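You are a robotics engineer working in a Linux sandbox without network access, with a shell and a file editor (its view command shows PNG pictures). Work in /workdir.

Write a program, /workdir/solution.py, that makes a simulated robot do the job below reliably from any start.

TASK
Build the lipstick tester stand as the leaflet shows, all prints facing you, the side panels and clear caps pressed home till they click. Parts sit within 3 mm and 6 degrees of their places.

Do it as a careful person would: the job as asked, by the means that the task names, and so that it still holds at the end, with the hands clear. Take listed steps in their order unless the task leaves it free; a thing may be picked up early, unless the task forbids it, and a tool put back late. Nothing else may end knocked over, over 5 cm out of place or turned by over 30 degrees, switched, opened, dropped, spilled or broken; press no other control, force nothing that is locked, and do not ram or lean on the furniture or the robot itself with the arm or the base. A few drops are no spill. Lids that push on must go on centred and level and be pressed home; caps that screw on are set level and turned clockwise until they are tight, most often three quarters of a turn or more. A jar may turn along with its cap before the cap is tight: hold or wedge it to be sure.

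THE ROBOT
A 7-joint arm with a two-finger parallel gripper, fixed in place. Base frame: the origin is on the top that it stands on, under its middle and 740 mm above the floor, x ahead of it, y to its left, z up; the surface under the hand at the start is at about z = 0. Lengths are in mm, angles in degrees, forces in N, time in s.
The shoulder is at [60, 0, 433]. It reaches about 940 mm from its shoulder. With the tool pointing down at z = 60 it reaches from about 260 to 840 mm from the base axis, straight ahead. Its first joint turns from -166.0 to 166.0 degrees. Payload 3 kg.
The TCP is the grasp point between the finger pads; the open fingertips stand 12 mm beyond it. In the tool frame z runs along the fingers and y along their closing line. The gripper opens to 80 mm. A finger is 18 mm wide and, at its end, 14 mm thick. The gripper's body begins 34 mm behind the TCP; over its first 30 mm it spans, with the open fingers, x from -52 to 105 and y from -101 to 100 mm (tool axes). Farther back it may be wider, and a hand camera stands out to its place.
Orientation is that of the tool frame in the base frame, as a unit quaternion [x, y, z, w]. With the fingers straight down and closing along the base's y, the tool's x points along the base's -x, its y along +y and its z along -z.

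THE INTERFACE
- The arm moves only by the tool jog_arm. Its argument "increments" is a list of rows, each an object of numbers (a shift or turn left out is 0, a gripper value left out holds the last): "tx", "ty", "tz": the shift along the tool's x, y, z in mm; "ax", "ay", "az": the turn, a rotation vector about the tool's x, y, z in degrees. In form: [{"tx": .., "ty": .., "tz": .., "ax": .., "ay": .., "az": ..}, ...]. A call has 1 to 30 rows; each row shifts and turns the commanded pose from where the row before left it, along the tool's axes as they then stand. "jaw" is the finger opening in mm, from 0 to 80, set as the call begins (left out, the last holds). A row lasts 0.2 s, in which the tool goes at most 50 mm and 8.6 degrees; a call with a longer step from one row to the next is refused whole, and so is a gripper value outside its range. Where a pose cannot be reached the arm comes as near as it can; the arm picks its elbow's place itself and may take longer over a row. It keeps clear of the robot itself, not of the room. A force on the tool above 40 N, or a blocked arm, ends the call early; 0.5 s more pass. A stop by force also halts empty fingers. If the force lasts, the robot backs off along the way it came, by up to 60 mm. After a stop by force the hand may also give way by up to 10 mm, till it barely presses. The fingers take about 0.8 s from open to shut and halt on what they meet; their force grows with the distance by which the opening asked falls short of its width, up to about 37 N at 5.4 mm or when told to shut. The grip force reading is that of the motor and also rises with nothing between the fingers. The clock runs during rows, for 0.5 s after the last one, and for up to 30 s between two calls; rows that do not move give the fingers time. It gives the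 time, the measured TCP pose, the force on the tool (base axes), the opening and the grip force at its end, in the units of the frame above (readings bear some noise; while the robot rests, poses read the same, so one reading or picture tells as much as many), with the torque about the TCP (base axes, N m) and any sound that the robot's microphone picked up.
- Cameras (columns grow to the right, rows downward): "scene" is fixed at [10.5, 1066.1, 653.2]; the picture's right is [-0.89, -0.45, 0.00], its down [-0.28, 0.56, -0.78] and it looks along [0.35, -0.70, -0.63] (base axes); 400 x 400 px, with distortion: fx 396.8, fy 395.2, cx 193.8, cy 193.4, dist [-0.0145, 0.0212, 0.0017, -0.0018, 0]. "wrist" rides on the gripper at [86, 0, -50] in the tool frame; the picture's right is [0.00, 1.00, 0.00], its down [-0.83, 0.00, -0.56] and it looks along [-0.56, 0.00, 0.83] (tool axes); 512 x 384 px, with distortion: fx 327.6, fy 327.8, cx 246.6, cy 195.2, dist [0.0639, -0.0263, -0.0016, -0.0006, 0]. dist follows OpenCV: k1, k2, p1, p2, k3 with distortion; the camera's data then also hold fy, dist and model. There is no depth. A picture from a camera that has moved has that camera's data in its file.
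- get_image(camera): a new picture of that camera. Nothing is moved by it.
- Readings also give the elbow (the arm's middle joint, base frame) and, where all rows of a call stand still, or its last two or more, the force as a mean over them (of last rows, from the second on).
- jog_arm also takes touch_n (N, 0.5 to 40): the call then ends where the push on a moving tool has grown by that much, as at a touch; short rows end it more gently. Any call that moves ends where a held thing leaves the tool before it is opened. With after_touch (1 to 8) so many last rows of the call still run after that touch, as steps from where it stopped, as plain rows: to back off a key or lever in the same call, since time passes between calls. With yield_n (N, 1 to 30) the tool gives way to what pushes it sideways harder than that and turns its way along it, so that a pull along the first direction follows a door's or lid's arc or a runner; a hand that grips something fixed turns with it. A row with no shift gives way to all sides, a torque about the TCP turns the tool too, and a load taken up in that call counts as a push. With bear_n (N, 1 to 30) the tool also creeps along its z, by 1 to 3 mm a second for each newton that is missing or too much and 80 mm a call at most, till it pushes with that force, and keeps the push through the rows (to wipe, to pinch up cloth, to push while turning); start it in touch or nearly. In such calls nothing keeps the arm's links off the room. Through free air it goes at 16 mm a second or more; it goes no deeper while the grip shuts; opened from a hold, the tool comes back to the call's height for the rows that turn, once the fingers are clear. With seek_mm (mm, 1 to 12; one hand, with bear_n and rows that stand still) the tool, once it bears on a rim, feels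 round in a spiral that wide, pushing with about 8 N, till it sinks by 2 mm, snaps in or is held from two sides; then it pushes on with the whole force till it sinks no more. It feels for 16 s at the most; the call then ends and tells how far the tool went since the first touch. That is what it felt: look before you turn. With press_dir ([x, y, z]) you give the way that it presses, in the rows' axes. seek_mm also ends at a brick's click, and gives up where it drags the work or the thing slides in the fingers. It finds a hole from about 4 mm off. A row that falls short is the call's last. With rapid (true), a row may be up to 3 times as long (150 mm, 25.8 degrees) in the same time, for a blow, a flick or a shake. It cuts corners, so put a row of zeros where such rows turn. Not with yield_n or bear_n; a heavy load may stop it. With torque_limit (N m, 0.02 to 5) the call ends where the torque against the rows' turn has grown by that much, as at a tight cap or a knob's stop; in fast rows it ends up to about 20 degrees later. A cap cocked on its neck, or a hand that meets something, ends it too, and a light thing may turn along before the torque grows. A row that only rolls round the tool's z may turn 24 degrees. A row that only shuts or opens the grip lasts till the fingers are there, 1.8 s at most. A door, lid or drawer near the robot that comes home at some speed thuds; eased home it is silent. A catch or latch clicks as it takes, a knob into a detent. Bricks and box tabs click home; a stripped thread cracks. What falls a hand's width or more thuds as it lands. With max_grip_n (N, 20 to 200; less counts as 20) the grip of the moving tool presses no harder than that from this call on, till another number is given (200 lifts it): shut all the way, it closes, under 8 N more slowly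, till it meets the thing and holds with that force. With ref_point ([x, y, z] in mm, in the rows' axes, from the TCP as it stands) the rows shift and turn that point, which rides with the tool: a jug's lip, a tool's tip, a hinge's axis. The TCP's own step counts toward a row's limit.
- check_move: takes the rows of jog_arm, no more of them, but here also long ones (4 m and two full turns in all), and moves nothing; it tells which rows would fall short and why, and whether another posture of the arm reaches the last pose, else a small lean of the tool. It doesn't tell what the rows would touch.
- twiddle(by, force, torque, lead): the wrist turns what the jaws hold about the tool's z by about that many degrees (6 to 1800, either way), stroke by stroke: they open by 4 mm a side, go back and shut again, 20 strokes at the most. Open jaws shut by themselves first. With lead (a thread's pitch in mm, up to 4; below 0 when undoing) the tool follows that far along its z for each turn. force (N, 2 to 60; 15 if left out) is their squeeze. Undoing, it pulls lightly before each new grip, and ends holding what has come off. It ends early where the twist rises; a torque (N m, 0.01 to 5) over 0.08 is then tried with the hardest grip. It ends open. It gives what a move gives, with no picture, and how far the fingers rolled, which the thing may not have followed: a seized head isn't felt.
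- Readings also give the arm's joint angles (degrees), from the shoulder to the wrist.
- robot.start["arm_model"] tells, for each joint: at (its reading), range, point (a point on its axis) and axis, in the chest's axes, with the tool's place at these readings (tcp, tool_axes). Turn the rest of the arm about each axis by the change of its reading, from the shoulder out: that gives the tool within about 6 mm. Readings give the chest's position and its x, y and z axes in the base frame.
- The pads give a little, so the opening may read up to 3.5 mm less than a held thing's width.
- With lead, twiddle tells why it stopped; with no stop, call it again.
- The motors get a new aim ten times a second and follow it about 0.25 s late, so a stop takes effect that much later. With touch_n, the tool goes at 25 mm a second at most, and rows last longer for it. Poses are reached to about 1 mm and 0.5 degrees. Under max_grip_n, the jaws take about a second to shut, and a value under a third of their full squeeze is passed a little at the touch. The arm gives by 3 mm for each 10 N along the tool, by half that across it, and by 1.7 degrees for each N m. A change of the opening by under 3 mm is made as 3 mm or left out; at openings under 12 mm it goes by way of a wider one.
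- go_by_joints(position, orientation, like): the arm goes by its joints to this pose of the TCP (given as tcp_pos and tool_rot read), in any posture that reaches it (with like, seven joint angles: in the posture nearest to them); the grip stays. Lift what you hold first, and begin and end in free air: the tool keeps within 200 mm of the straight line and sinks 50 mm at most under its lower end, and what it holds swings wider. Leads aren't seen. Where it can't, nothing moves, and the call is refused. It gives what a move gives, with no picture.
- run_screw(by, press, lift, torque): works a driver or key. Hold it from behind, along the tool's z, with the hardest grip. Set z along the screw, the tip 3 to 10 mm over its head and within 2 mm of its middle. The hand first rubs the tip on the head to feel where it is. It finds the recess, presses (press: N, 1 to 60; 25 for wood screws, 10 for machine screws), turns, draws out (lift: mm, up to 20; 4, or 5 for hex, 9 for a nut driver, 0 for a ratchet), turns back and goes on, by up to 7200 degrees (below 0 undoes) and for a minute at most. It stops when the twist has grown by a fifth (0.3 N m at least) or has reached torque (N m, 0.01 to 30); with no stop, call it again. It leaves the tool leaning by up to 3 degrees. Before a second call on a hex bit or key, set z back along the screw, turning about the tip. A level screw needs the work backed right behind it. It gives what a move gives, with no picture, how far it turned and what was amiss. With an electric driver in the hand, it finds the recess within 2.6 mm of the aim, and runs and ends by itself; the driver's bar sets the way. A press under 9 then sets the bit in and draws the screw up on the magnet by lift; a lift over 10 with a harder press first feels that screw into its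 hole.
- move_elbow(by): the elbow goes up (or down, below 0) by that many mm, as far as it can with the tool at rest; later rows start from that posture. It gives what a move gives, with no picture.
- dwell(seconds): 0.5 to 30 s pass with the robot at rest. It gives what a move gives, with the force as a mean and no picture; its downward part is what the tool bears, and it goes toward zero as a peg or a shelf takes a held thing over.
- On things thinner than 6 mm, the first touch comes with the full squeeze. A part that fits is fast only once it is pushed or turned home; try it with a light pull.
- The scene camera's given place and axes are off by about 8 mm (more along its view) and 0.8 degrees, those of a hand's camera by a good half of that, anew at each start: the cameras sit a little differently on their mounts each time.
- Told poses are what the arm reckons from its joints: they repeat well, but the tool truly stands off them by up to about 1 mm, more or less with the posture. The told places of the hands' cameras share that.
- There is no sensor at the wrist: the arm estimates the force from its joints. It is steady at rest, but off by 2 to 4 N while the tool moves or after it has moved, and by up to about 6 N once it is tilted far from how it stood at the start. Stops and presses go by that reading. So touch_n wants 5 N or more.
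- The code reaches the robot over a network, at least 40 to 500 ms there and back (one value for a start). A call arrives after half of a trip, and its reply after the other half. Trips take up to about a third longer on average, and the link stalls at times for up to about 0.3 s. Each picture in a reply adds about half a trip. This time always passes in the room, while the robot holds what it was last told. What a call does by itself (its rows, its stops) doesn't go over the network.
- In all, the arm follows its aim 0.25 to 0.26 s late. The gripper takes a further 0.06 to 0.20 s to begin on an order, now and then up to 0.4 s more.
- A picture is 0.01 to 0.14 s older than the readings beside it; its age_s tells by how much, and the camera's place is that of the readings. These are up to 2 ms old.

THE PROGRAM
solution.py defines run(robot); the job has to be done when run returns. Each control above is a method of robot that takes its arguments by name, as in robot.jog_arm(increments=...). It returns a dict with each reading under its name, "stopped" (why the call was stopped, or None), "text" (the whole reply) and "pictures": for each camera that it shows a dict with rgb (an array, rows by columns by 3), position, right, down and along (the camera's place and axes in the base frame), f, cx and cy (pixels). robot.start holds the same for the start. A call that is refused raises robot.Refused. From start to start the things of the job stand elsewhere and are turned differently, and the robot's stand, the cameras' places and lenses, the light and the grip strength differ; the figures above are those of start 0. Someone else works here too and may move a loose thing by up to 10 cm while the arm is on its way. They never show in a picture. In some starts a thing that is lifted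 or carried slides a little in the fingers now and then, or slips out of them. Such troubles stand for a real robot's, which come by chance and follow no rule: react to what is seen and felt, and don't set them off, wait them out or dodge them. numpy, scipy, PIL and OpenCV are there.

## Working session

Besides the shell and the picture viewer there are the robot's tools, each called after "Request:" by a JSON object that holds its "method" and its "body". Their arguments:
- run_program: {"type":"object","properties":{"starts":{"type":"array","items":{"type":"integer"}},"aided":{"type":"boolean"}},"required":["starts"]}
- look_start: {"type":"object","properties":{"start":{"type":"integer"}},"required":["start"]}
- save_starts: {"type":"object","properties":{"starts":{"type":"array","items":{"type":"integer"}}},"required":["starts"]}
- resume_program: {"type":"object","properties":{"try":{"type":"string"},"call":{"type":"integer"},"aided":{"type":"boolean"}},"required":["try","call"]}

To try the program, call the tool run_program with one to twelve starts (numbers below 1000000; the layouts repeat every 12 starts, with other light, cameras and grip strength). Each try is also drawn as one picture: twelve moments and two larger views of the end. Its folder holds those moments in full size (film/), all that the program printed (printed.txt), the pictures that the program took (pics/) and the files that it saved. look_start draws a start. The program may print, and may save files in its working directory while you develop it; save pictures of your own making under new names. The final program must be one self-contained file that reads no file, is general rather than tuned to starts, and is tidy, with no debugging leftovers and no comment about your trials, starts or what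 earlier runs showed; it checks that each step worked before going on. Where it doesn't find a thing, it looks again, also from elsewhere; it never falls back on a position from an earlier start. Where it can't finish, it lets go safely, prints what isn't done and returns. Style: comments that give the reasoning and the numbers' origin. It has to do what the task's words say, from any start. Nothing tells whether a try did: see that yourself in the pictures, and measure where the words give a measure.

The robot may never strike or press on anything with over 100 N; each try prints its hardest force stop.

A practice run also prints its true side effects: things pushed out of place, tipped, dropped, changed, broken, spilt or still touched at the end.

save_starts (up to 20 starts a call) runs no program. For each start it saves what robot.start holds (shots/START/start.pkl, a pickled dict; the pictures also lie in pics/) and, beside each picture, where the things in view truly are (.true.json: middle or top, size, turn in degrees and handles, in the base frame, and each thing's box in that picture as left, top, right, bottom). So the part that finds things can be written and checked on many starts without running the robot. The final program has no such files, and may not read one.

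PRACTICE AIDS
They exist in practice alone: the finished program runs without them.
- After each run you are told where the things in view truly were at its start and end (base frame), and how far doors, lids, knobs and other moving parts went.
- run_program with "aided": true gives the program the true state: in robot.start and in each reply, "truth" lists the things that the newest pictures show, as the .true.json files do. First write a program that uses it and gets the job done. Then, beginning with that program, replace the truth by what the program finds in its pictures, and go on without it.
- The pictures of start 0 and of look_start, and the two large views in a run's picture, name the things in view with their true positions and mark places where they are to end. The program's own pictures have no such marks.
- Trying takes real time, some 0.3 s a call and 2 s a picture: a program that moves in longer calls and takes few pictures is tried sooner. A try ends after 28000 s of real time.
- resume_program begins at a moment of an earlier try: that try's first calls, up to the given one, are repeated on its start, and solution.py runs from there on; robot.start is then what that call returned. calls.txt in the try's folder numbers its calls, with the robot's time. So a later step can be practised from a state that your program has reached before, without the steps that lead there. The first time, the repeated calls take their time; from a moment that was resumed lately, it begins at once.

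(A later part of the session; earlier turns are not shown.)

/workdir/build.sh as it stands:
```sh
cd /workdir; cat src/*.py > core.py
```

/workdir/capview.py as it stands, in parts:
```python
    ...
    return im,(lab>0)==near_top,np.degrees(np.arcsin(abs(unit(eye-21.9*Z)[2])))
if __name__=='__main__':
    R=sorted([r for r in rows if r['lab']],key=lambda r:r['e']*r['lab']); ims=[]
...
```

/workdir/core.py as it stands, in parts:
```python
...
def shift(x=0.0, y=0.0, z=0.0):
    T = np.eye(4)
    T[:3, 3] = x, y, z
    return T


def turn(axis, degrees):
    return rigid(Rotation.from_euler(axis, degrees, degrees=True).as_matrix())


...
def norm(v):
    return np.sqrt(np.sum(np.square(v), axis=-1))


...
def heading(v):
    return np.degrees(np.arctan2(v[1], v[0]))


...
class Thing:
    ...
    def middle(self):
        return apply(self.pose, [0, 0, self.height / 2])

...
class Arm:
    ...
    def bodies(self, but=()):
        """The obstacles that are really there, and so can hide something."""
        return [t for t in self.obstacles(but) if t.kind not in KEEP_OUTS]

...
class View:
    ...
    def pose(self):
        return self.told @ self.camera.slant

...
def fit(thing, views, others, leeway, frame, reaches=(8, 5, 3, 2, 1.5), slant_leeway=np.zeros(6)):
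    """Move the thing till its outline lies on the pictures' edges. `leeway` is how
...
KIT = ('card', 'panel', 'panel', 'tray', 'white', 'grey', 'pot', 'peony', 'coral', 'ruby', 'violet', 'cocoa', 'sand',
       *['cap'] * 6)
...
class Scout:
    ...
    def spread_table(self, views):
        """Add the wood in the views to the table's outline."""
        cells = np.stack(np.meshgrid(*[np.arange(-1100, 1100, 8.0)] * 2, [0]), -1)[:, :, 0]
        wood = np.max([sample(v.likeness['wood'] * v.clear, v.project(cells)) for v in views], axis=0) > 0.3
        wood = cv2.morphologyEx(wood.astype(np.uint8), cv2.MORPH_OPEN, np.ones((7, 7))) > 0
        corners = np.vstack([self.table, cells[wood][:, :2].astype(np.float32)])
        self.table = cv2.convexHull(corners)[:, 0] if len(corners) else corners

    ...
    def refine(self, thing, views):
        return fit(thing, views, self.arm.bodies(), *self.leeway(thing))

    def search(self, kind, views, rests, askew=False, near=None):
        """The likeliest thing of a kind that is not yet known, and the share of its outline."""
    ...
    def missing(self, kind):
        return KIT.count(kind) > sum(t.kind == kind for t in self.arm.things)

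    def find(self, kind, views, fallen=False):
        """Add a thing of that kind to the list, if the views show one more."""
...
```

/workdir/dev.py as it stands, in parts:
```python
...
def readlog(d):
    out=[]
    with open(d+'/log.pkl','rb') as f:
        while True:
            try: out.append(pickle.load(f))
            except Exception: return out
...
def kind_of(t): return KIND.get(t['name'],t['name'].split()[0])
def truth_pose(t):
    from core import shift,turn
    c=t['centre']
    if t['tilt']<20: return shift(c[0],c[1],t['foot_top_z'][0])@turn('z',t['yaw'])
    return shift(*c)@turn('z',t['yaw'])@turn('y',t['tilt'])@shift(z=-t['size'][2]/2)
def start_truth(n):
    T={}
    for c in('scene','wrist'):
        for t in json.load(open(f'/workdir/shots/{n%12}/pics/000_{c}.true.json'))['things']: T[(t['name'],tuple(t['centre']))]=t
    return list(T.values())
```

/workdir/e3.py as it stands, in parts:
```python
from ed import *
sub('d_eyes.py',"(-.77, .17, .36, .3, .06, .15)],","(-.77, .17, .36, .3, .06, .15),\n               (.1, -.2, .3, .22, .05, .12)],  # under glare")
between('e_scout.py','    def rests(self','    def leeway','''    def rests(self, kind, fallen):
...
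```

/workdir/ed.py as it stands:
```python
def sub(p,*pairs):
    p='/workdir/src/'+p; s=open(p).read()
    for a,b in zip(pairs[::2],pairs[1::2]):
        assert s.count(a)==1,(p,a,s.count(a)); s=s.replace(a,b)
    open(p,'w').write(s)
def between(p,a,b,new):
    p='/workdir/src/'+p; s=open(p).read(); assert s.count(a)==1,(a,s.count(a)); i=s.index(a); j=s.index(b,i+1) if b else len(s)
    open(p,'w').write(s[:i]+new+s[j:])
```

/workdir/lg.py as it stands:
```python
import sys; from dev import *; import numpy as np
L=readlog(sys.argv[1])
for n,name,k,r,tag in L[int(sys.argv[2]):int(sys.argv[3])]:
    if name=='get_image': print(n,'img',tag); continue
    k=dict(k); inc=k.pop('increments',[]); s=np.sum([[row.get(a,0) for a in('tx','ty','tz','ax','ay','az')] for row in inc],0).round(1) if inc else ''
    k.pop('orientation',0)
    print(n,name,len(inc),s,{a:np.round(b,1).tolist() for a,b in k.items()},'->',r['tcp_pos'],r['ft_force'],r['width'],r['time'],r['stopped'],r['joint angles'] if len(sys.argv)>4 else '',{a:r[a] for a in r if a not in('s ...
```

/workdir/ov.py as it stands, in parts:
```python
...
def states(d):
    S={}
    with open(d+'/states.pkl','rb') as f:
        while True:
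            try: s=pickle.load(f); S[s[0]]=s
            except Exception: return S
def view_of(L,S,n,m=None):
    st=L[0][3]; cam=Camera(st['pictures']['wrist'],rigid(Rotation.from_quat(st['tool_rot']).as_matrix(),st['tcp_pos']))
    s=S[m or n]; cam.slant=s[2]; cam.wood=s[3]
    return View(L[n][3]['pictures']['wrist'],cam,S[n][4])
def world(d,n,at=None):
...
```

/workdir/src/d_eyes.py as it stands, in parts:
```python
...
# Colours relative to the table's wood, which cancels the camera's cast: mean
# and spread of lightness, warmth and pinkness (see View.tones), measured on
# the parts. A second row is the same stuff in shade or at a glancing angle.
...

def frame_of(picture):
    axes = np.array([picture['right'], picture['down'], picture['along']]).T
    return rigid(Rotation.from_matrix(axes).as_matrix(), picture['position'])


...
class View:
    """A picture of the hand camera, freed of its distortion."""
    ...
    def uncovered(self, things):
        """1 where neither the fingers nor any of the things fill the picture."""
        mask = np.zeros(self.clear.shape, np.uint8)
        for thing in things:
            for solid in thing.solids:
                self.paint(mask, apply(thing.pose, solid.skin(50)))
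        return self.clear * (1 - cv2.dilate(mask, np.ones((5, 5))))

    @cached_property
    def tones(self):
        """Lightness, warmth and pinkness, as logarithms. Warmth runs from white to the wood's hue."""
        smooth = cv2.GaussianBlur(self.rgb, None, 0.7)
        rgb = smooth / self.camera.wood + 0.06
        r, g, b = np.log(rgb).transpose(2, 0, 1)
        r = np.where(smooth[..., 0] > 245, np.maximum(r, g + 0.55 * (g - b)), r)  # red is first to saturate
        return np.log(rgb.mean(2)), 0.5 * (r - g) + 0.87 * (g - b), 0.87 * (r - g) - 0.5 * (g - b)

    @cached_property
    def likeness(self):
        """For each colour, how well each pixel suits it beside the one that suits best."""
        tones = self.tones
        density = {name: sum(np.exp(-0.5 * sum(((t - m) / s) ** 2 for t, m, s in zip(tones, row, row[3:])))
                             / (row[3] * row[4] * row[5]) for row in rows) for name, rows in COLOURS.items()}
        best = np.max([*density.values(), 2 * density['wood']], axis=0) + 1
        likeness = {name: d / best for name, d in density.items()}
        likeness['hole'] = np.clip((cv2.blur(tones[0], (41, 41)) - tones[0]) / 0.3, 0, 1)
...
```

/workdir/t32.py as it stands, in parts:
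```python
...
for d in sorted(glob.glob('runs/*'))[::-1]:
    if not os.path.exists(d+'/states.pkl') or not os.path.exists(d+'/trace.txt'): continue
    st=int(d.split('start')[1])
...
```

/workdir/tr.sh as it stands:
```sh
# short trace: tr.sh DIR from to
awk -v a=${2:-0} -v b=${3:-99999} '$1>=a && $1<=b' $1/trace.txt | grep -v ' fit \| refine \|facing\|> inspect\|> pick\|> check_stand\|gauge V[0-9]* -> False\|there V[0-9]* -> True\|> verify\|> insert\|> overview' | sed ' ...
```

```bash
cd /workdir && cat > t34.py <<'E'
import dev,glob,re,collections,numpy as np,os,ov,sys
from core import *
R=collections.defaultdict(list)
for d in sorted(glob.glob('runs/0[23]*')):
    if not os.path.exists(d+'/trace.txt') or not os.path.exists(d+'/log.pkl'): continue
    L=None; kind=None; pk=None
    for line in open(d+'/trace.txt'):
        m=re.search(r'> (insert seat:(\w+)\(([-\d]+)|set_down)',line)
        if m: kind=m.group(2); sx=m.group(3)
        m=re.search(r'refine panel\(([-\d.]+) ([-\d.]+).*?\) \[V\d+\] -> ([\d.]+) now panel\(([-\d.]+) ([-\d.]+) [-\d.]+ y([-\d.]+)',line)
        if m: pk=[float(x) for x in m.groups()]
        m=re.search(r'^ *(\d+).*feel_in \(([-\d. ]+?) y([-\d.]+) t([\d.]+).*\) ([\d.]+) -> \[([-\d.]+) (\w+)',line)
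        if m and kind in sys.argv[1:]:
            if not L: L={e[0]:e for e in dev.readlog(d)}; S=ov.states(d)
            n=int(m.group(1)); g=np.array([float(x) for x in m.group(2).split()]); k=n
            while 'touch_n' not in L[k][2]: k-=1
            s=S[max(x for x in S if x<=n)]; P=[p for kk,p in s[1] if kk=='plinth'][0]
            e=n
            while L[e+1][1]=='jog_arm' and 'bear_n' in L[e+1][2]: e+=1
            f=lambda i:((np.array(L[i][3]['tcp_pos'])-g)@P[:3,:3]).round(1)
            dp=(np.array([pk[3]-pk[0],pk[4]-pk[1],0])@turn('z',pk[5])[:3,:3])[:2].round(1) if pk else ''
            print(d[5:],sx,'yaw',round((float(m.group(3))-heading(P[:,0])+180)%360-180),'t',m.group(4),'first',f(k),'in',f(n),'end',f(e),(np.array(L[e][3]['ft_force'])@P[:3,:3]).round(0),'pickshift',dp)
E
python3 t34.py panel
```

```text
026_start0 66 yaw -90 t 170.0 first [-0.4 -0.3 10.1] in [-0.4 -0.2  1.5] end [-0.5 -0.6  0.3] [-1. -3. 23.] pickshift [-0.6  0.8]
026_start0 -124 yaw -90 t 180.0 first [-0.1 -0.3 10.5] in [-0.3 -0.5  1.4] end [-0.6 -0.9  0.3] [ 5. -9. 22.] pickshift [-0.3 -0.4]
026_start1 -124 yaw -90 t 170.0 first [-0.5 -0.2  1.7] in [-0.5 -0.2  1.7] end [-0.6  0.1  0.3] [ 8. -4. 23.] pickshift [0.3 0.8]
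026_start1 66 yaw -90 t 170.0 first [-0.3 -0.8  0.9] in [-0.3 -0.8  0.9] end [-0.4 -1.3 -0.4] [ 5. -6. 22.] pickshift [-0.  -1.3]
029_start2 -124 yaw -90 t 160.0 first [-0.2 -0.2  9.9] in [-0.6 -0.4  0.6] end [-1.3 -0.9 -0.8] [13. -7. 30.] pickshift [ 0.6 -0.1]
029_start2 66 yaw -90 t 180.0 first [-0.4 -0.2 11.2] in [-0.  -1.8  0.5] end [-0.  -1.8  0.5] [ 1. -1.  2.] pickshift [ 0.4 -0.8]
029_start3 -124 yaw -90 t 170.0 first [-0.8  0.1 11.1] in [ 0.4 -0.6  0.4] end [-0.3 -1.5 -0.5] [  8. -12.  29.] pickshift [-0.3 -0.7]
029_start3 66 yaw -90 t 170.0 first [-0.  -0.9 11.5] in [-0.2 -2.6  0.6] end [-0.2 -2.6  0.6] [ 0. -1.  1.] pickshift [-0.4 -2.3]
030_start3 66 yaw -90 t 180.0 first [ 0.8 -0.2 10.1] in [-0.2 -0.9  0.1] end [-0.2 -0.9  0.1] [ 0. -2.  2.] pickshift [ 0.1 -4.2]
031_start36 -124 yaw -90 t 180.0 first [-0.2  0.1  9.3] in [-0.2  0.3  0. ] end [-0.2  0.3  0. ] [ 4.  0. 13.] pickshift [0.4 0.1]
031_start36 66 yaw -90 t 180.0 first [-0.1  0.3 11.5] in [ 0.4 -7.6  5.1] end [ 0.2 -3.2 -1.3] [ 2.  8. 18.] pickshift [ 0.2 -1.2]
031_start37 -124 yaw -90 t 170.0 first [-0.1 -0.1 10.1] in [ 0.  -1.7 -0.4] end [ 0.  -1.7 -0.4] [-0. -0. -2.] pickshift [ 0.8 -0.8]
031_start37 66 yaw -90 t 170.0 first [ 0.8 -0.6 11.4] in [-0.3 -3.  -0.5] end [-0.3 -3.  -0.5] [-0. -0. -1.] pickshift [ 0.2 -1.3]
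035_start38 -124 yaw -90 t 160.0 first [-0.6  0.5  1.3] in [-0.6  0.5  1.3] end [-0.8  0.4 -0.1] [10. -4. 23.] pickshift [-0.4  1.5]
035_start38 66 yaw -90 t 180.0 first [-0.1 -0.1 11.8] in [ 0.1 -1.3  1.1] end [ 0.1 -1.3  1.1] [-0. -0.  1.] pickshift [-0.8 -0.7]
035_start40 -124 yaw -90 t 170.0 first [-0.1 -0.1  9.3] in [-0.2 -0.1  0.5] end [-0.4 -0.5 -0.6] [11. -4. 24.] pickshift [0.6 0. ]
035_start40 66 yaw -90 t 180.0 first [-0.4  0.1  0.4] in [-0.4  0.1  0.4] end [-0.6  0.1 -0.8] [ 7. -5. 24.] pickshift [ 0.5 -2.8]
035_start41 66 yaw -90 t 170.0 first [-0.5  0.7 12.5] in [3.3 1.9 7.6] end [3.3 1.9 7.6] [-2.  1. -0.] pickshift [ 0.2 -1.9]
035_start41 66 yaw -90 t 170.0 first [-0.2  0.2  7.8] in [-2.3  0.5  7.3] end [-2.8  0.6  7.2] [ 7. -6. 32.] pickshift [ 0.2 -1.9]
035_start41 -124 yaw -90 t 170.0 first [ 0.  -0.2 12.6] in [ 5.8 -2.8  7.3] end [ 5.2 -2.6  6.9] [ 1. -3. 30.] pickshift [ 0.6 -2.1]
035_start41 -124 yaw -90 t 180.0 first [ 0.3 -0.5 13.3] in [ 1.8 -5.9  2.9] end [ 1.3 -4.9  1.7] [ 5. -3. 23.] pickshift [-0.1 -6.1]
035_start41 66 yaw -90 t 170.0 first [-0.4  0.8 11.1] in [-0.6  0.7  1.8] end [-0.5 -0.   0.9] [-0. -6. 21.] pickshift [ 0.6 -6.1]
035_start42 -124 yaw -90 t 180.0 first [-0.4  0.1  2.1] in [-0.4  0.1  2.1] end [0.4 0.3 0.8] [ 7. -4. 23.] pickshift [-0.8  1.3]
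035_start42 66 yaw -90 t 180.0 first [ 0.1 -0.1  1.1] in [ 0.1 -0.1  1.1] end [-0.1  0.  -0.4] [ 4. -3. 23.] pickshift [-0.2 -0.6]
```

```bash
cd /workdir && cat > t35.py <<'E'
import dev,glob,re,collections,numpy as np,os,ov,sys
from core import *
np.set_printoptions(precision=1,suppress=True)
A=[]
for d in sorted(glob.glob('runs/0[23]*')):
    if not os.path.exists(d+'/trace.txt') or not os.path.exists(d+'/log.pkl'): continue
    lines=open(d+'/trace.txt').read().split('\n'); L=None
    if not any('find_plinth' in l for l in lines[:3]): continue
    st=int(d.split('start')[1]); T=dev.start_truth(st)
    for i,line in enumerate(lines):
        m=re.search(r'> pick panel.*\[((V\d+ ?)+)\]',line)
        if not m: continue
        m2=re.search(r'refine panel.*\[V(\d+)\]',lines[i+1])
        if not m2: continue
        n=int(m2.group(1)); j,L,S=ov.world(d,n); vs=[ov.view_of(L,S,int(x[1:]),n) for x in m.group(1).split()]; v=ov.view_of(L,S,n)
        tcp=j.arm.pose[:3,3]; t=min([t for t in j.arm.things if t.kind=='panel'],key=lambda t:norm(t.middle()-tcp))
        tr=min([x for x in T if dev.kind_of(x)=='panel'],key=lambda x:norm(np.array(x['centre'])-t.middle())); tp=dev.truth_pose(tr)
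        pl=dev.truth_pose([x for x in T if dev.kind_of(x)=='plinth'][0])
        if norm(tp[:3,3]-t.pose[:3,3])>6 or t.askew: continue
        p0=t.pose; e=lambda p:((p[:3,3]-tp[:3,3])@p[:3,:3])[:2]
        out=[e(p0)]
        for views in([v],vs+[v]):
            t.pose=p0; j.scout.refine(t,views); out.append(e(t.pose))
        P=j.scout.plinth.pose; out.append(((P[:3,3]-pl[:3,3])@P[:3,:3])[:2])
        t.pose=p0; fit(t,vs+[v],j.arm.bodies(),[4,4,4,0,0,4],shift(*t.middle())); out.append([e(t.pose)[1],t.pose[2,3]-16])
        print(d[5:],n,len(vs),*[np.array(o) for o in out]); A.append(np.ravel(out))
A=np.array(A); print(A.mean(0),A.std(0))
E
python3 t35.py
```

```text
024_start0 50 1 [0.4 0.8] [ 0.1 -0.2] [0.1 0.8] [0.2 0.2] [ 0.9 -0.7]
024_start0 88 1 [0.5 0.6] [-0.  -0.3] [0.  0.4] [0.3 0.4] [0.4 0.4]
025_start0 58 1 [0.2 0.5] [-0.2  0.2] [-0.2  0.4] [0.1 0.2] [0.4 0.4]
025_start1 84 1 [0.3 1.5] [1.1 2. ] [1.  1.5] [0.2 1. ] [1.4 0.6]
025_start1 157 1 [0.9 1. ] [-0.3  0.9] [-0.2  0.9] [0.5 0.1] [0.8 1.8]
025_start1 226 1 [1.6 2. ] [1.5 2.4] [1.5 2. ] [ 0.4 -0. ] [ 2.  -0.2]
025_start1 299 1 [1.9 2.2] [1.8 2.7] [1.8 2.2] [ 0.4 -0. ] [ 2.2 -0. ]
025_start1 337 1 [2.1 3.3] [1.5 2.1] [1.5 3.2] [ 0.5 -0.1] [3.2 0.7]
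026_start0 65 1 [1.2 0.7] [0.6 1.5] [0.6 0.5] [0.3 0.5] [0.5 0.5]
026_start0 102 1 [1.2 0.4] [0.2 0.4] [0.2 0.4] [0.2 0.5] [0.5 0.8]
026_start0 125 1 [0.7 0.8] [0.4 0.4] [0.4 0.8] [0.2 0.5] [ 0.9 -0.5]
026_start1 62 1 [1.2 1.3] [1.5 2.1] [1.5 1.3] [0.  0.8] [ 1.3 -0.5]
026_start1 100 1 [0.8 1.2] [ 0.8 -0.2] [0.8 1.2] [-0.1  0.6] [ 1.2 -0.3]
029_start2 119 1 [-0.4  0.2] [0.2 0.1] [0.2 0.2] [-0.7 -0.1] [ 0.3 -0.7]
029_start2 159 1 [-0.2 -0.7] [ 0.1 -1.4] [ 0.1 -0.7] [-0.7 -0.2] [-0.6 -0.6]
029_start3 68 1 [ 0.6 -0.2] [ 0.3 -0.8] [ 0.3 -0.4] [-0.2  0.1] [-0.4 -0.3]
029_start3 103 1 [ 0.6 -0.4] [ 0.2 -2.6] [ 0.2 -0.5] [-0.3 -0. ] [-0.5  0.3]
030_start3 69 1 [2.6 0.3] [0.7 0. ] [0.7 0.2] [-0.3  0.3] [0.2 0.2]
030_start3 109 1 [0.  0.1] [ 0.6 -1.6] [0.6 0.1] [-0.3  0.3] [ 0.1 -0.9]
030_start7 58 1 [-0.8 -0.1] [-1.6  1. ] [-1.6 -0.1] [-0.9 -0.6] [ 0.  -1.2]
030_start7 92 1 [1.4 0.1] [-1.4 -1.9] [-1.5  0. ] [-0.9 -0.6] [ 0.  -0.8]
031_start36 105 2 [0.3 0. ] [0.7 0.1] [0.7 0. ] [0.6 0.2] [ 0.  -0.3]
031_start36 146 2 [ 0.2 -0. ] [ 0.4 -1.2] [ 0.4 -0. ] [0.5 0.1] [-0.  -0.2]
031_start37 104 2 [ 0.7 -0.2] [ 1.6 -0.9] [1.4 0.1] [ 0.6 -0.2] [ 0.2 -0.7]
031_start37 144 2 [ 1.5 -0.6] [ 1.7 -2. ] [ 1.7 -0.6] [0.7 0.1] [-0.7 -0.1]
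035_start38 118 2 [0.3 0.7] [-0.2  2.2] [-0.1  0.7] [-0.3  1.2] [0.7 0.3]
035_start38 160 2 [0.3 0.8] [-0.5  0.1] [-0.4  0.5] [-0.4  1.4] [0.5 0.7]
035_start40 101 2 [ 0.2 -0.3] [ 0.8 -0.3] [ 0.7 -0.4] [ 0.5 -0.3] [-0.4 -0.7]
035_start40 137 2 [ 1.2 -0.2] [ 1.5 -1.3] [ 1.5 -0.2] [ 0.6 -0.4] [-0.2  0. ]
035_start40 174 2 [ 0.5 -0.9] [ 0.8 -1.6] [ 0.8 -0.9] [ 0.6 -0.4] [-0.9 -0.1]
035_start41 101 2 [0.3 0.7] [ 0.4 -1.3] [0.4 0.7] [-0.6  0. ] [ 0.7 -0.3]
035_start41 162 2 [-0.1  0.4] [ 0.5 -1.8] [0.4 0.4] [-0.6  0.1] [0.4 0. ]
035_start42 108 2 [ 0.1 -1.2] [-0.5  0.1] [-0.5 -1. ] [-0.5 -0.9] [-0.9  0.7]
035_start42 146 2 [-0.3  0.6] [-0.6 -0.1] [-0.5  0.5] [-0.3 -0.7] [0.5 0. ]
[ 0.7  0.5  0.4 -0.   0.4  0.4 -0.   0.1  0.4 -0. ] [0.7 0.9 0.8 1.4 0.8 0.9 0.5 0.5 0.9 0.6]
```

```bash
cd /workdir && sh tr.sh runs/035_start41 535 960 160 | cut -c1-175; python3 lg.py runs/035_start41 866 882 | cut -c1-200
```

```text
 537 900 170 plan cap(61.1 650.7 10.4 top>-127 t90) (425.1 368.5 110.0 y-93.0) 55 [cocoa(425.1 368.5 74.5 y-93.0)] 9 -> [way(c2.0 grasp(-6 0 22 lean70 c1.6) yaw
 546 914 170 > set_down (55.1 477.9 10.3 top>90 t90)
 550 923 171 feel_in (55.1 499.9 16.0 y-90.0 t160.0) 0.00 -> [-0.21 False]
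 554 927 172 plan cap(54.3 477.8 10.3 top>90 t90) (425.1 368.5 110.0 y-93.0) 55 [cocoa(425.1 368.5 74.5 y-93.0)] 25 -> [way(c1.0 grasp(-6 0 28 lean45 c1.0) yaw9
 565 945 175 ! insert Lost the cap is not where it should be
 565 945 175 ! mount Lost the cap is not where it should be
 565 945 175 > find_again cap [[284.8, 463.4, 153.7] [253.1, 477.4, 136.5]]
 578 964 179 search cap [V569 V573 V578] arr -> [cap(149.7 465.9 10.4 top>8 t90) 0.34]
 578 964 180 search cap [V569 V573 V578] arr -> [cap(193.2 472.0 11.2 top>-171 t90) 0.37]
 578 964 181 search cap [V569 V573 V578] arr -> [cap(192.5 471.2 12.6 top>-173 t95) 0.38]
 578 964 181 search cap [V569 V573 V578] arr -> [cap(192.5 471.2 12.6 top>-173 t94) 0.37]
 578 964 181 > mount seat:cap(26,16)
 583 974 186 plan cap(426.0 556.6 10.4 top>95 t90) (422.3 314.6 110.0 y-93.0) 55 [sand(422.3 314.6 74.5 y-93.0)] 9 -> [way(c6.7 grasp(-10 0 22 lean78 c5.4) yaw1
 592 990 186 > set_down (16.3 522.4 10.3 top>60 t90)
 596 999 188 feel_in (27.3 541.4 19.9 top>-57 t152) 0.00 -> [-0.59 False]
 603 1006 189 ! inspect Lost the cap is not where it should be
 603 1006 189 ! mount Lost the cap is not where it should be
 603 1006 189 > find_again cap [[27.3, 541.4, 10.4]]
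 614 1020 192 search cap [V606 V610 V614] arr -> [cap(2.0 529.6 10.4 top>60 t90) 0.28]
 614 1020 192 search cap [V606 V610 V614] arr -> [cap(2.7 529.1 11.4 top>60 t90) 0.29]
 614 1020 193 search cap [V606 V610 V614] arr -> [cap(2.5 529.4 10.9 top>60 t89) 0.28]
 614 1020 193 search cap [V606 V610 V614] arr -> [cap(24.5 567.1 11.0 top>-120 t89) 0.30]
 614 1020 193 > mount seat:cap(-82,-40)
 620 1032 198 plan cap(250.5 728.9 10.4 top>-37 t90) (372.1 425.4 74.0 y-93.0) 55 [ruby(372.1 425.4 38.5 y-93.0)] 9 -> [way(c9.8 grasp(3 0 22 lean90 c2.0) yaw14
 627 1045 198 > set_down (76.6 316.6 10.3 top>90 t90)
 633 1059 201 feel_in (76.6 338.6 13.7 y90.0 t180.0) 0.00 -> [-0.10 False]
 637 1063 201 plan cap(79.9 316.9 10.3 top>90 t90) (372.1 425.4 74.0 y-93.0) 55 [ruby(372.1 425.4 38.5 y-93.0)] 25 -> [way(c1.1 grasp(-6 0 28 lean50 c1.1) yaw90
 656 1098 205 feel_in (372.4 431.5 102.0 top>-93 t130) 21 -> [1.70 True]
 661 1107 205 > mount seat:cap(-28,-40)
 670 1120 210 plan cap(213.0 711.4 10.4 top>85 t90) (369.2 371.5 74.0 y-93.0) 55 [coral(369.2 371.5 38.5 y-93.0)] 9 -> [way(c2.0 grasp(-3 0 22 lean90 c2.0) yaw8
 678 1132 210 > set_down (18.8 359.7 10.3 top>90 t90)
 683 1144 212 feel_in (18.8 381.7 13.7 y-90.0 t180.0) 0.00 -> [-0.30 False]
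 688 1150 213 plan cap(22.0 359.1 10.3 top>90 t90) (369.2 371.5 74.0 y-93.0) 55 [coral(369.2 371.5 38.5 y-93.0)] 25 -> [way(c1.1 grasp(-6 0 28 lean50 c1.1) yaw9
 704 1177 215 feel_in (363.2 370.2 102.0 top>12 t130) 21 -> [1.40 True]
 708 1183 215 > mount seat:cap(26,-40)
 717 1194 221 plan cap(337.9 720.7 10.4 top>161 t90) (366.4 317.5 74.0 y-93.0) 55 [peony(366.4 317.5 38.5 y-93.0)] 9 -> [way(c4.3 grasp(-6 0 22 lean94 c4.3) yaw
 727 1213 222 > set_down (18.8 359.7 10.3 top>90 t90)
 728 1217 224 ! set_down Lost the cap is not where it should be
 728 1217 224 ! mount Lost the cap is not where it should be
 728 1217 224 > find_again cap [[319.2, 727.5, 60.0] [318.9, 727.5, 37.5]]
 739 1231 227 search cap [V731 V735 V739] arr -> [cap(320.3 718.9 10.4 top>-19 t90) 0.32]
 739 1231 227 search cap [V731 V735 V739] arr -> [cap(361.7 704.9 11.7 top>161 t92) 0.32]
 739 1231 228 search cap [V731 V735 V739] arr -> [cap(361.7 704.6 8.3 top>160 t84) 0.34]
 739 1231 228 search cap [V731 V735 V739] arr -> [cap(321.0 719.2 13.4 top>-20 t97) 0.33]
 739 1231 228 > mount seat:cap(-28,16)
 742 1235 229 plan cap(191.4 472.8 10.4 top>-173 t90) (425.1 368.5 110.0 y-93.0) 55 [cocoa(425.1 368.5 74.5 y-93.0)] 9 -> [way(c1.8 grasp(-6 0 28 lean45 c1.0) y
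 759 1270 234 feel_in (430.8 366.6 138.0 top>162 t135) 21 -> [1.80 True]
 763 1276 234 > mount seat:cap(26,16)
 768 1283 236 plan cap(0.2 528.2 10.4 top>60 t90) (422.3 314.6 110.0 y-93.0) 55 [sand(422.3 314.6 74.5 y-93.0)] 9 -> [way(c1.0 grasp(-6 0 28 lean45 c1.0) yaw60 
 787 1319 240 feel_in (428.0 312.7 138.0 top>162 t135) 21 -> [1.10 True]
 791 1326 240 > mount seat:cap(26,-40)
 796 1335 246 plan cap(359.9 705.9 10.4 top>162 t90) (366.4 317.5 74.0 y-93.0) 55 [peony(366.4 317.5 38.5 y-93.0)] 9 -> [way(c5.3 grasp(-4 0 22 lean89 c5.2) yaw
 807 1354 248 > set_down (55.1 477.9 10.3 top>90 t90)
 812 1367 250 feel_in (55.1 499.8 14.6 y-162.2 t178.4) 0.00 -> [-0.64 False]
 816 1371 251 plan cap(57.8 478.8 10.3 top>89 t90) (366.4 317.5 74.0 y-93.0) 55 [peony(366.4 317.5 38.5 y-93.0)] 25 -> [way(c1.1 grasp(-6 0 28 lean50 c1.1) yaw8
 834 1402 253 feel_in (360.3 316.3 102.0 top>12 t130) 21 -> [1.50 True]
 838 1409 253 > clear_back 
 838 1409 253 > mount seat:pot(112,-26)
 843 1414 256 plan pot(172.2 247.6 0.0 y-42.9) (374.8 231.0 10.0 y-93.0) 30 [] 9 -> [way(c0.7 grasp(0 0 40 lean20 c0.6) yaw62 tilt20 o52) (55.1 499.8 -0.3 y0.0)
 854 1433 257 > set_down (55.1 499.8 -0.3 y0.0)
 858 1442 258 feel_in (55.1 499.8 39.7 y-90.0 t160.0) 0.00 -> [0.70 False]
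 864 1447 259 plan pot(55.7 499.8 -0.3 y0.0) (374.8 231.0 10.0 y-93.0) 30 [] 25 -> [way(c0.0 grasp(0 0 40 lean0 c0.0) yaw15 tilt0 o52) (374.8 231.0 10.0 y-93.0)
 881 1485 263 feel_in (374.8 231.0 50.0 y-93.0 t180.0) 10 -> [20.70 False]
 891 1504 269 feel_in (374.5 230.9 50.0 y-93.0 t180.0) 10 -> [28.30 False]
 899 1520 276 feel_in (374.6 230.8 50.0 y-93.0 t180.0) 10 -> [28.50 False]
 900 1521 276 ! insert Trouble it does not go in
 900 1521 276 ! mount Trouble it does not go in
 900 1521 276 > set_down (56.0 499.2 -0.3 y15.0)
 906 1535 280 feel_in (56.0 499.2 39.7 y-165.0 t180.0) 0.00 -> [20.90 False]
 908 1537 280 > mount seat:pot(112,-26)
 910 1538 281 plan pot(53.5 498.5 -0.3 y15.0) (374.6 230.8 10.0 y-93.0) 30 [] 9 -> [way(c0.0 grasp(0 0 40 lean0 c0.0) yaw15 tilt0 o52) (374.6 230.8 10.0 y-93.0)
 923 1561 284 feel_in (374.6 230.8 50.0 y-93.0 t180.0) 10 -> [-0.10 True]
 930 1570 286 > clear_back 
 930 1570 286 > mount seat:card(-28,60)
 935 1576 288 plan card(431.3 70.3 3.6 y-83.1) (468.4 366.0 6.0 y-93.0) 34 [] 9 -> [way(c0.0 grasp(28 0 182 lean0 c0.0) yaw97 tilt1 o15) (468.4 366.0 6.0 y-93.0
 949 1599 291 feel_in (466.9 338.1 188.0 y-93.0 t180.0) 14 -> [-0.10 True]
866 go_by_joints 0  {'position': [90.0, 508.0, 99.0], 'like': [84.9, 35.0, 0.5, 122.7, 11.2, 35.6, 26.6]} -> [90.5, 508.6, 98.8] [0.3, 2.2, 1.8] 51.6 1451.8 None  {}
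867 go_by_joints 0  {'position': [55.7, 499.8, 94.7], 'like': [90.5, 32.6, -0.0, 133.5, 0.0, 13.9, 75.5]} -> [55.8, 500.0, 94.7] [-0.7, 0.8, 1.2] 51.6 1453.7 None  {}
868 jog_arm 1 [ 0.2 -0.1 -0.  -0.1  0.2  0.1] {} -> [55.8, 499.7, 94.5] [-0.9, 0.9, 0.9] 51.6 1454.6 None  {}
869 img 
870 jog_arm 1 [-0.2 -0.7 10.   0.   0.   0. ] {} -> [56.0, 499.3, 84.6] [-0.4, 1.1, 1.3] 51.6 1455.7 None  {}
871 jog_arm 9 [ 0.  0. 45.  0.  0.  0.] {'touch_n': 9} -> [56.3, 499.5, 39.9] [1.4, 2.1, 0.7] 51.6 1458.1 None  {}
872 jog_arm 2 [0. 0. 0. 0. 0. 0.] {'jaw': 0.0, 'max_grip_n': 200} -> [56.3, 499.5, 39.9] [1.5, 2.1, 0.7] 40.0 1459.8 None  {}
873 jog_arm 2 [  0.   0. -20.   0.   0.   0.] {} -> [56.2, 498.9, 59.5] [1.5, 0.8, 0.2] 41.3 1460.8 None  {}
874 go_by_joints 0  {'position': [203.0, 451.8, 128.7], 'like': [72.6, 24.8, -0.1, 140.4, 0.7, 14.8, 33.0]} -> [203.7, 451.7, 128.6] [-0.1, 2.5, -0.2] 39.7 1465.2 None  {}
875 go_by_joints 0  {'position': [314.5, 355.1, 186.5], 'like': [54.4, 11.1, -0.0, 149.2, 0.3, 19.6, -8.8]} -> [315.0, 354.8, 186.9] [-0.5, 1.4, 0.6] 39.7 1467.0 None  {}
876 go_by_joints 0  {'position': [374.8, 231.0, 230.0], 'like': [36.3, -2.5, 0.0, 158.1, 0.0, 24.5, -50.7]} -> [375.8, 231.0, 230.5] [-0.5, 1.2, 0.3] 39.7 1468.8 None  {}
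877 jog_arm 6 [-3.000e-01  9.000e-01  1.505e+02  1.000e-01 -2.000e-01 -3.000e-01] {} -> [374.3, 231.4, 79.2] [-0.6, 2.6, 0.2] 39.7 1470.7 None  {}
878 img 
879 jog_arm 15 [-0. -0. 36.  0.  0.  0.] {'touch_n': 5} -> [374.7, 231.9, 69.5] [0.5, 2.1, 0.4] 39.7 1472.7 stopped in row 6: the force on the tool changed by as much as was asked; the commanded pose 
880 jog_arm 9 [ 0.  0. -0.  0.  0.  0.] {'bear_n': 12, 'press_dir': [0.0, -0.0, 1.0]} -> [374.8, 232.3, 69.4] [-1.9, 0.9, 12.2] 39.7 1475.1 None  {}
881 jog_arm 3 [0. 0. 0. 0. 0. 0.] {'bear_n': 12, 'press_dir': [0.0, -0.0, 1.0], 'seek_mm': 3} -> [375.6, 236.5, 70.7] [-0.9, 0.8, 1.9] 39.6 1484.6 stopped in row 3: it sank and bears again, or is held
```

```bash
cd /workdir && cat > t36.py <<'E'
# offline survey benchmark on logged pictures
import dev,glob,re,numpy as np,os,ov,sys,time,pickle
from core import *
from multiprocessing import Pool
def cases():
    out=[]
    for d in sorted(glob.glob('runs/0[23]*')):
        if not os.path.exists(d+'/trace.txt') or not os.path.exists(d+'/states.pkl'): continue
        t=open(d+'/trace.txt').read()
        if 'find_plinth' not in t[:200]: continue
        m=re.search(r'(\d+) +\d+ +\d+ +search tray',t)
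        if m: out.append((d,int(m.group(1))))
    return out
def load(d,n):
    j,L,S=ov.world(d,n); 
    later=min([k for k in S if k>n],default=n)
    t=open(d+'/trace.txt').read(); first=int(re.search(r'search tray \[V(\d+)',t).group(1))
    views=[ov.view_of(L,S,k,later) for k in sorted(S) if first<=k<=n]
    j.scout.camera.slant=S[later][2]; j.scout.camera.wood=S[later][3]
    for v in views: v.camera=j.scout.camera
    if len(S[n])<=6:
        j.scout.spread_table(views)
    P=[p for k,p in S[later][1] if k=='plinth']
    if P: j.scout.plinth.pose=P[0]
    return j,views
def one(c):
    d,n=c; j,views=load(d,n); sc=j.scout; T=dev.start_truth(int(d.split('start')[1])); t0=time.process_time()
    shares={}
    s0=sc.search
    def s(*a,**k):
        r=s0(*a,**k); shares[id(r[0])]=r[1]; return r
    sc.search=s
    for kind in dict.fromkeys(KIT):
        while sc.missing(kind) and sc.find(kind,views): pass
    if hasattr(sc,'sort_shades'): sc.sort_shades()
    msg=[]; low=[]
    for t in j.arm.things:
        if t.kind in KIT and t.kind not in('panel','card'):
            e=min([(norm((t.middle()-x['centre'])[:2]),dev.kind_of(x)) for x in T if dev.kind_of(x) in KIT and (dev.kind_of(x)!='tray' or t.kind=='tray')])
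            if e[0]>8 or e[1]!=t.kind: msg.append('%s(%.0f,%.0f) is %s %.0f off sh%.2f'%(t.kind,*t.middle()[:2],e[1],e[0],shares[id(t)]))
            else: low.append((round(shares[id(t)],2),t.kind))
    msg+=['missing '+k for k in dict.fromkeys(KIT) if sc.missing(k)]
    return '%s %d %.0fs %s %s'%(d[5:],len(views),time.process_time()-t0,sorted(low)[:2],'; '.join(msg))
if __name__=='__main__':
    C=[c for c in cases() if len(sys.argv)<2 or any(a in c[0] for a in sys.argv[1:])]
    with Pool(2) as p:
        for r in p.imap(one,C): print(r.replace('np.float64','').replace("'",''),flush=True)
E
export OMP_NUM_THREADS=1; time python3 t36.py
```

```text
023_start0 11 13s [((0.31), cap), ((0.32), coral)] tray(298,607) is sand 105 off sh0.60; cap(273,485) is ruby 130 off sh0.33; cap(232,494) is pot 91 off sh0.32; cap(362,711) is sand 82 off sh0.28
024_start0 13 12s [((0.32), cap), ((0.4), cap)] tray(298,607) is sand 105 off sh0.65; cap(273,485) is ruby 130 off sh0.31; cap(232,494) is pot 91 off sh0.37; cap(362,711) is sand 82 off sh0.39
025_start0 13 13s [((0.3), ruby), ((0.34), coral)] tray(298,607) is sand 105 off sh0.64; cap(273,485) is ruby 130 off sh0.33; cap(363,710) is sand 83 off sh0.41; cap(232,494) is ruby 91 off sh0.35
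025_start1 13 11s [((0.23), sand), ((0.36), coral)] tray(712,289) is ruby 133 off sh0.51; cap(745,46) is coral 65 off sh0.41; cap(755,413) is cap 177 off sh0.37; cap(787,178) is peony 63 off sh0.31
026_start0 13 13s [((0.31), violet), ((0.39), cap)] tray(299,607) is sand 106 off sh0.62; cap(273,485) is ruby 130 off sh0.30; cap(232,494) is pot 92 off sh0.38; cap(363,711) is sand 83 off sh0.39
026_start1 13 11s [((0.24), sand), ((0.35), ruby)] tray(712,288) is ruby 132 off sh0.56; cap(745,47) is coral 66 off sh0.38; cap(754,412) is cap 177 off sh0.31; cap(786,177) is peony 64 off sh0.28
027_start0 13 12s [((0.3), ruby), ((0.34), coral)] tray(299,607) is sand 105 off sh0.58; cap(273,485) is ruby 130 off sh0.35; cap(232,494) is pot 91 off sh0.35; cap(363,711) is sand 83 off sh0.33
027_start1 19 18s [((0.35), coral), ((0.36), sand)] tray(712,288) is ruby 132 off sh0.54; cap(745,46) is coral 65 off sh0.35; cap(755,413) is cap 177 off sh0.38; cap(787,178) is peony 63 off sh0.34
027_start10 13 12s [((0.26), cap), ((0.3), cocoa)] tray(641,219) is violet 130 off sh0.58; cap(666,335) is cap 86 off sh0.35; cap(500,322) is cocoa 69 off sh0.33; cap(800,243) is ruby 139 off sh0.33
027_start11 13 12s [((0.27), ruby), ((0.31), cap)] tray(299,607) is cap 89 off sh0.58; cap(448,613) is violet 83 off sh0.41; cap(346,718) is cap 40 off sh0.34; cap(78,642) is cocoa 120 off sh0.36
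027_start2 13 12s [((0.31), sand), ((0.34), cap)] tray(712,360) is cap 108 off sh0.56; cap(546,417) is cap 90 off sh0.39; cap(809,292) is violet 36 off sh0.35; cap(744,477) is cap 134 off sh0.27
027_start3 13 12s [((0.29), cap), ((0.29), sand)] tray(607,-298) is cap 126 off sh0.52; cap(597,-414) is violet 59 off sh0.37; cap(691,-484) is cocoa 51 off sh0.38; cap(570,-34) is cap 95 off sh0.33
027_start5 13 12s [((0.33), sand), ((0.38), cap)] tray(298,608) is cap 110 off sh0.61; cap(82,559) is cocoa 132 off sh0.49; cap(49,634) is cap 193 off sh0.44; cap(317,727) is peony 43 off sh0.37
027_start7 13 12s [((0.3), cap), ((0.31), cap)] tray(609,-297) is cap 123 off sh0.55; cap(424,-52) is sand 68 off sh0.45; cap(598,-528) is peony 70 off sh0.31; cap(488,-555) is coral 89 off sh0.28
027_start8 13 12s [((0.39), cap), ((0.43), ruby)] tray(711,289) is cap 26 off sh0.59; cap(820,364) is cap 129 off sh0.46; cap(827,195) is coral 50 off sh0.37; cap(703,449) is cap 180 off sh0.40; cap(622,-232) is pot 126 off sh0.22
027_start9 13 12s [((0.28), ruby), ((0.31), cap)] tray(707,-249) is cap 109 off sh0.56; cap(603,-55) is ruby 91 off sh0.44; cap(803,-151) is cap 113 off sh0.34; cap(270,-632) is card 276 off sh0.26
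028_start10 14 13s [((0.25), sand), ((0.29), cap)] tray(641,218) is violet 130 off sh0.55; cap(666,335) is cap 86 off sh0.29; cap(500,322) is cocoa 69 off sh0.32; cap(800,243) is ruby 140 off sh0.27
028_start19 14 14s [((0.32), cap), ((0.35), cocoa)] tray(607,-300) is cap 123 off sh0.58; cap(424,-54) is sand 67 off sh0.32; cap(485,-556) is coral 90 off sh0.33; cap(596,-531) is peony 70 off sh0.35
028_start4 17 15s [((0.31), cap), ((0.35), cap)] tray(712,287) is ruby 125 off sh0.53; cap(482,386) is cocoa 66 off sh0.41; cap(556,352) is cocoa 90 off sh0.35; cap(856,109) is coral 51 off sh0.40
028_start6 14 14s [((0.32), ruby), ((0.43), peony)] tray(640,288) is cocoa 97 off sh0.61; cap(370,259) is white 83 off sh0.41; cap(818,109) is peony 54 off sh0.35; cap(818,342) is cocoa 91 off sh0.24; cap(493,399) is cap 70 off sh0.41
028_start8 17 17s [((0.39), cap), ((0.43), cap)] tray(711,289) is cap 26 off sh0.58; cap(820,364) is cap 129 off sh0.42; cap(704,448) is cap 179 off sh0.38; cap(828,195) is coral 49 off sh0.36; cap(648,-265) is pot 157 off sh0.25
029_start2 14 13s [((0.34), sand), ((0.37), cap)] tray(711,360) is cap 107 off sh0.61; cap(546,416) is cap 91 off sh0.40; cap(810,292) is violet 35 off sh0.36; cap(744,477) is cap 135 off sh0.32
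029_start3 14 13s [((0.28), ruby), ((0.32), cap)] tray(607,-299) is cap 126 off sh0.54; cap(597,-414) is violet 59 off sh0.39; cap(571,-33) is cap 96 off sh0.36; cap(690,-484) is cocoa 50 off sh0.35
030_start3 14 14s [((0.28), cap), ((0.35), ruby)] tray(607,-298) is cap 126 off sh0.58; cap(598,-414) is violet 59 off sh0.38; cap(691,-483) is cocoa 51 off sh0.38; cap(570,-34) is cap 96 off sh0.28
030_start7 14 14s [((0.36), cap), ((0.38), ruby)] tray(609,-297) is cap 123 off sh0.60; cap(424,-53) is sand 68 off sh0.44; cap(598,-529) is peony 69 off sh0.34; cap(487,-554) is coral 88 off sh0.29
031_start36 14 14s [((0.37), ruby), ((0.39), sand)] tray(299,607) is sand 106 off sh0.59; cap(274,485) is ruby 130 off sh0.30; cap(232,494) is pot 92 off sh0.36; cap(364,711) is sand 84 off sh0.45
031_start37 14 14s [((0.22), cap), ((0.28), sand)] tray(711,288) is ruby 131 off sh0.61; cap(744,47) is coral 65 off sh0.40; cap(786,178) is peony 63 off sh0.34; cap(754,413) is cap 176 off sh0.31; missing cap
035_start38 14 15s [((0.25), cap), ((0.38), cocoa)] tray(712,359) is cap 107 off sh0.57; cap(547,416) is cap 91 off sh0.44; cap(746,475) is cap 137 off sh0.31; cap(811,290) is violet 34 off sh0.27
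035_start40 14 13s [((0.27), cap), ((0.29), sand)] tray(711,288) is ruby 125 off sh0.65; cap(855,109) is coral 52 off sh0.30; cap(481,385) is cocoa 68 off sh0.36; cap(555,353) is cocoa 88 off sh0.28; missing cocoa
035_start41 14 13s [((0.2), sand), ((0.32), cap)] tray(298,608) is cap 110 off sh0.56; cap(49,633) is cap 193 off sh0.43; cap(318,727) is peony 43 off sh0.40; cap(82,559) is cocoa 132 off sh0.39
035_start42 14 14s [((0.32), cap), ((0.33), cap)] tray(641,289) is cocoa 96 off sh0.66; cap(493,401) is cap 69 off sh0.33; cap(535,-310) is card 244 off sh0.31; cap(370,260) is white 85 off sh0.27; cap(820,109) is peony 53 off sh0.26
real	3m35.345s
user	6m51.830s
sys	0m4.846s
```

```bash
cd /workdir && python3 - <<'E'
import dev
for n in (8,9,6,1):
    print(n,[(t['name'][:14],t['centre']) for t in dev.start_truth(n) if 'cap' in t['name'] or 'rack' in t['name'] or 'tray' in t['name']])
E
```

```text
8 [('clear lipstick', [499.0, 160.0, 11.0]), ('clear lipstick', [730.0, 271.0, 27.0]), ('clear lipstick', [553.0, 296.0, 11.0])]
9 [('clear lipstick', [815.0, -264.0, 11.0]), ('clear lipstick', [567.0, -444.0, 11.0]), ('clear lipstick', [629.0, -391.0, 11.0])]
6 [('clear lipstick', [364.0, 347.0, 11.0]), ('clear lipstick', [546.0, 488.0, 11.0]), ('clear lipstick', [430.0, 430.0, 11.0])]
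1 [('clear lipstick', [548.0, 260.0, 11.0]), ('clear lipstick', [505.0, 451.0, 11.0]), ('clear lipstick', [579.0, 435.0, 11.0])]
```

```bash
cd /workdir && cat lipdata.py; cat t32.py | head -40; python3 - <<'E'
from ed import *
between('d_eyes.py','    @cached_property\n    def tones(self):','    @cached_property\n    def likeness','''    @cached_property
    def tones(self):
        """The camera sets its exposure anew for each picture, so the wood in it is the measure of lightness."""
        smooth = cv2.GaussianBlur(self.rgb, None, 0.7)
        light, warm, pink = tones_of(smooth[::4, ::4], self.camera.wood)
        wood = light[(abs(warm) < 0.13) & (abs(pink) < 0.04) & (light > -0.7)]
        exposure = np.percentile(wood, 60) - 0.09 if len(wood) > 0.02 * light.size else 0.0
        return tones_of(smooth, self.camera.wood * np.exp(exposure))

''')
sub('d_eyes.py','''def frame_of(picture):''','''def tones_of(picture, wood):
    """Lightness, warmth and pinkness, as logarithms. Warmth runs from white to the wood's hue."""
    rgb = picture / wood + 0.06
    r, g, b = np.log(rgb).transpose(2, 0, 1)
    r = np.where(picture[..., 0] > 245, np.maximum(r, g + 0.55 * (g - b)), r)  # red is first to saturate
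    return np.log(rgb.mean(2)), 0.5 * (r - g) + 0.87 * (g - b), 0.87 * (r - g) - 0.5 * (g - b)


def frame_of(picture):''','(see View.tones)','(see tones_of)')
E
sh build.sh
```

```text
# tones of lipstick parts in survey views of all traced runs
import glob,os,pickle,ov,dev,numpy as np
from core import *
out=[]; seen=set()
for d in sorted(glob.glob('runs/*'))[::-1]:
    if not os.path.exists(d+'/states.pkl') or not os.path.exists(d+'/trace.txt'): continue
    st=int(d.split('start')[1])
    if st in seen: continue
    tr=open(d+'/trace.txt').read().splitlines(); ns=[int(l.split()[0]) for l in tr if 'search tray' in l]
    if not ns: continue
    S=ov.states(d); later=[k for k in S if k>ns[0]]
    if not later: continue
    seen.add(st); n=min(later); j,L,S=ov.world(d,n); V=[(m,ov.view_of(L,S,m,n)) for m in sorted(S) if m<=ns[0]]
    for t in dev.start_truth(st):
        k=dev.kind_of(t)
        if k not in SHADES: continue
        th=Thing(k,shift(*t['centre'][:2])); near=[o for o in j.arm.things if o.kind in SHADES and norm(o.middle()-th.middle())<6]
        if near: th.pose=near[0].pose
        others=[o for o in j.arm.bodies() if o not in near]
        for m,v in V:
            row=[]
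            for s,zr in ((th.solids[0],(8,34)),(th.solids[1],(39,53)),(th.solids[2],(58,66))):
                p,a=s.patches(3); ok=(p[:,2]>zr[0])&(p[:,2]<zr[1]); p,a=apply(th.pose,p[ok]),unit(a[ok])@th.pose[:3,:3].T
                e=v.eye()-p; side=unit(e*(X+Y)); ok=(np.sum(a*side,1)>0.6)&is_seen(p,v,others+[th])
                row.append(np.median(sample(np.dstack(v.tones),v.project(p[ok])),0) if ok.sum()>4 else np.full(3,np.nan))
            p=apply(th.pose,[[0,0,71.]]); top=sample(np.dstack(v.tones),v.project(p))[0] if is_seen(p,v,others)[0] else np.full(3,np.nan)
            out.append((st,k,m,angle(v.eye()-th.middle(),Z),norm(v.eye()-th.middle()),np.array(row+[top]),j.scout.camera.wood))
pickle.dump(out,open('lip.pkl','wb')); print(sorted(seen))
np.set_printoptions(precision=2,suppress=True,linewidth=200)
import warnings; warnings.simplefilter('ignore')
for k in ('cocoa','sand'):
    for st in sorted(seen):
        R=[o for o in out if o[0]==st and o[1]==k]; A=np.array([o[5] for o in R if o[3]>15] or [np.full((4,3),np.nan)])
        print(k,st,np.isfinite(A[:,0,0]).sum(),*np.nanmedian(A,0),R[0][6].round())
import glob,os,pickle,ov,dev,numpy as np,warnings
from core import *
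warnings.simplefilter('ignore'); np.set_printoptions(precision=2,suppress=True,linewidth=200)
D=pickle.load(open('lip.pkl','rb')); G={}; seen=set()
for d in sorted(glob.glob('runs/*'))[::-1]:
    if not os.path.exists(d+'/states.pkl') or not os.path.exists(d+'/trace.txt'): continue
    st=int(d.split('start')[1])
    if st in seen or not any('search tray' in l for l in open(d+'/trace.txt')): continue
    ns=[int(l.split()[0]) for l in open(d+'/trace.txt') if 'search tray' in l]
    S=ov.states(d)
    if not [k for k in S if k>ns[0]]: continue
    seen.add(st); L=dev.readlog(d); row=[]
    for m in sorted(S):
        if m>ns[0] and (st not in(36,40,42) or m%5): continue
        v=ov.view_of(L,S,m,max(S)); l,w,p=(t[::4,::4] for t in v.tones); ok=(abs(w)<0.13)&(abs(p)<0.04)&(l>-0.6)
        G[st,m]=np.percentile(l[ok],60) if ok.mean()>0.02 else np.nan; row.append(G[st,m])
    if st in(36,40,42,0,7): print(st,np.array(row))
pickle.dump(G,open('gain.pkl','wb'))
for k in SHADES:
    R=[o for o in D if o[1]==k and o[3]>15 and np.isfinite(o[5][:3]).all() and np.isfinite(G.get((o[0],o[2]),np.nan))]
    A=np.array([o[5] for o in R]); g=np.array([G[o[0],o[2]] for o in R])
    print(k,len(R),'gain %.2f+-%.2f'%(g.mean(),g.std()),'raw',A[:,:3,0].mean(0),A[:,:3,0].std(0),'norm',(A[:,:3,0]-g[:,None]).mean(0),(A[:,:3,0]-g[:,None]).std(0),'vs gold',(A[:,[0,2],0]-A[:,[1],0]).mean(0),(A[:,[0,2],0]-A[:,[1],0]).std(0))
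    print('    hue base',A[:,0,1:].mean(0),A[:,0,1:].std(0),'bullet',A[:,2,1:].mean(0),A[:,2,1:].std(0))
```

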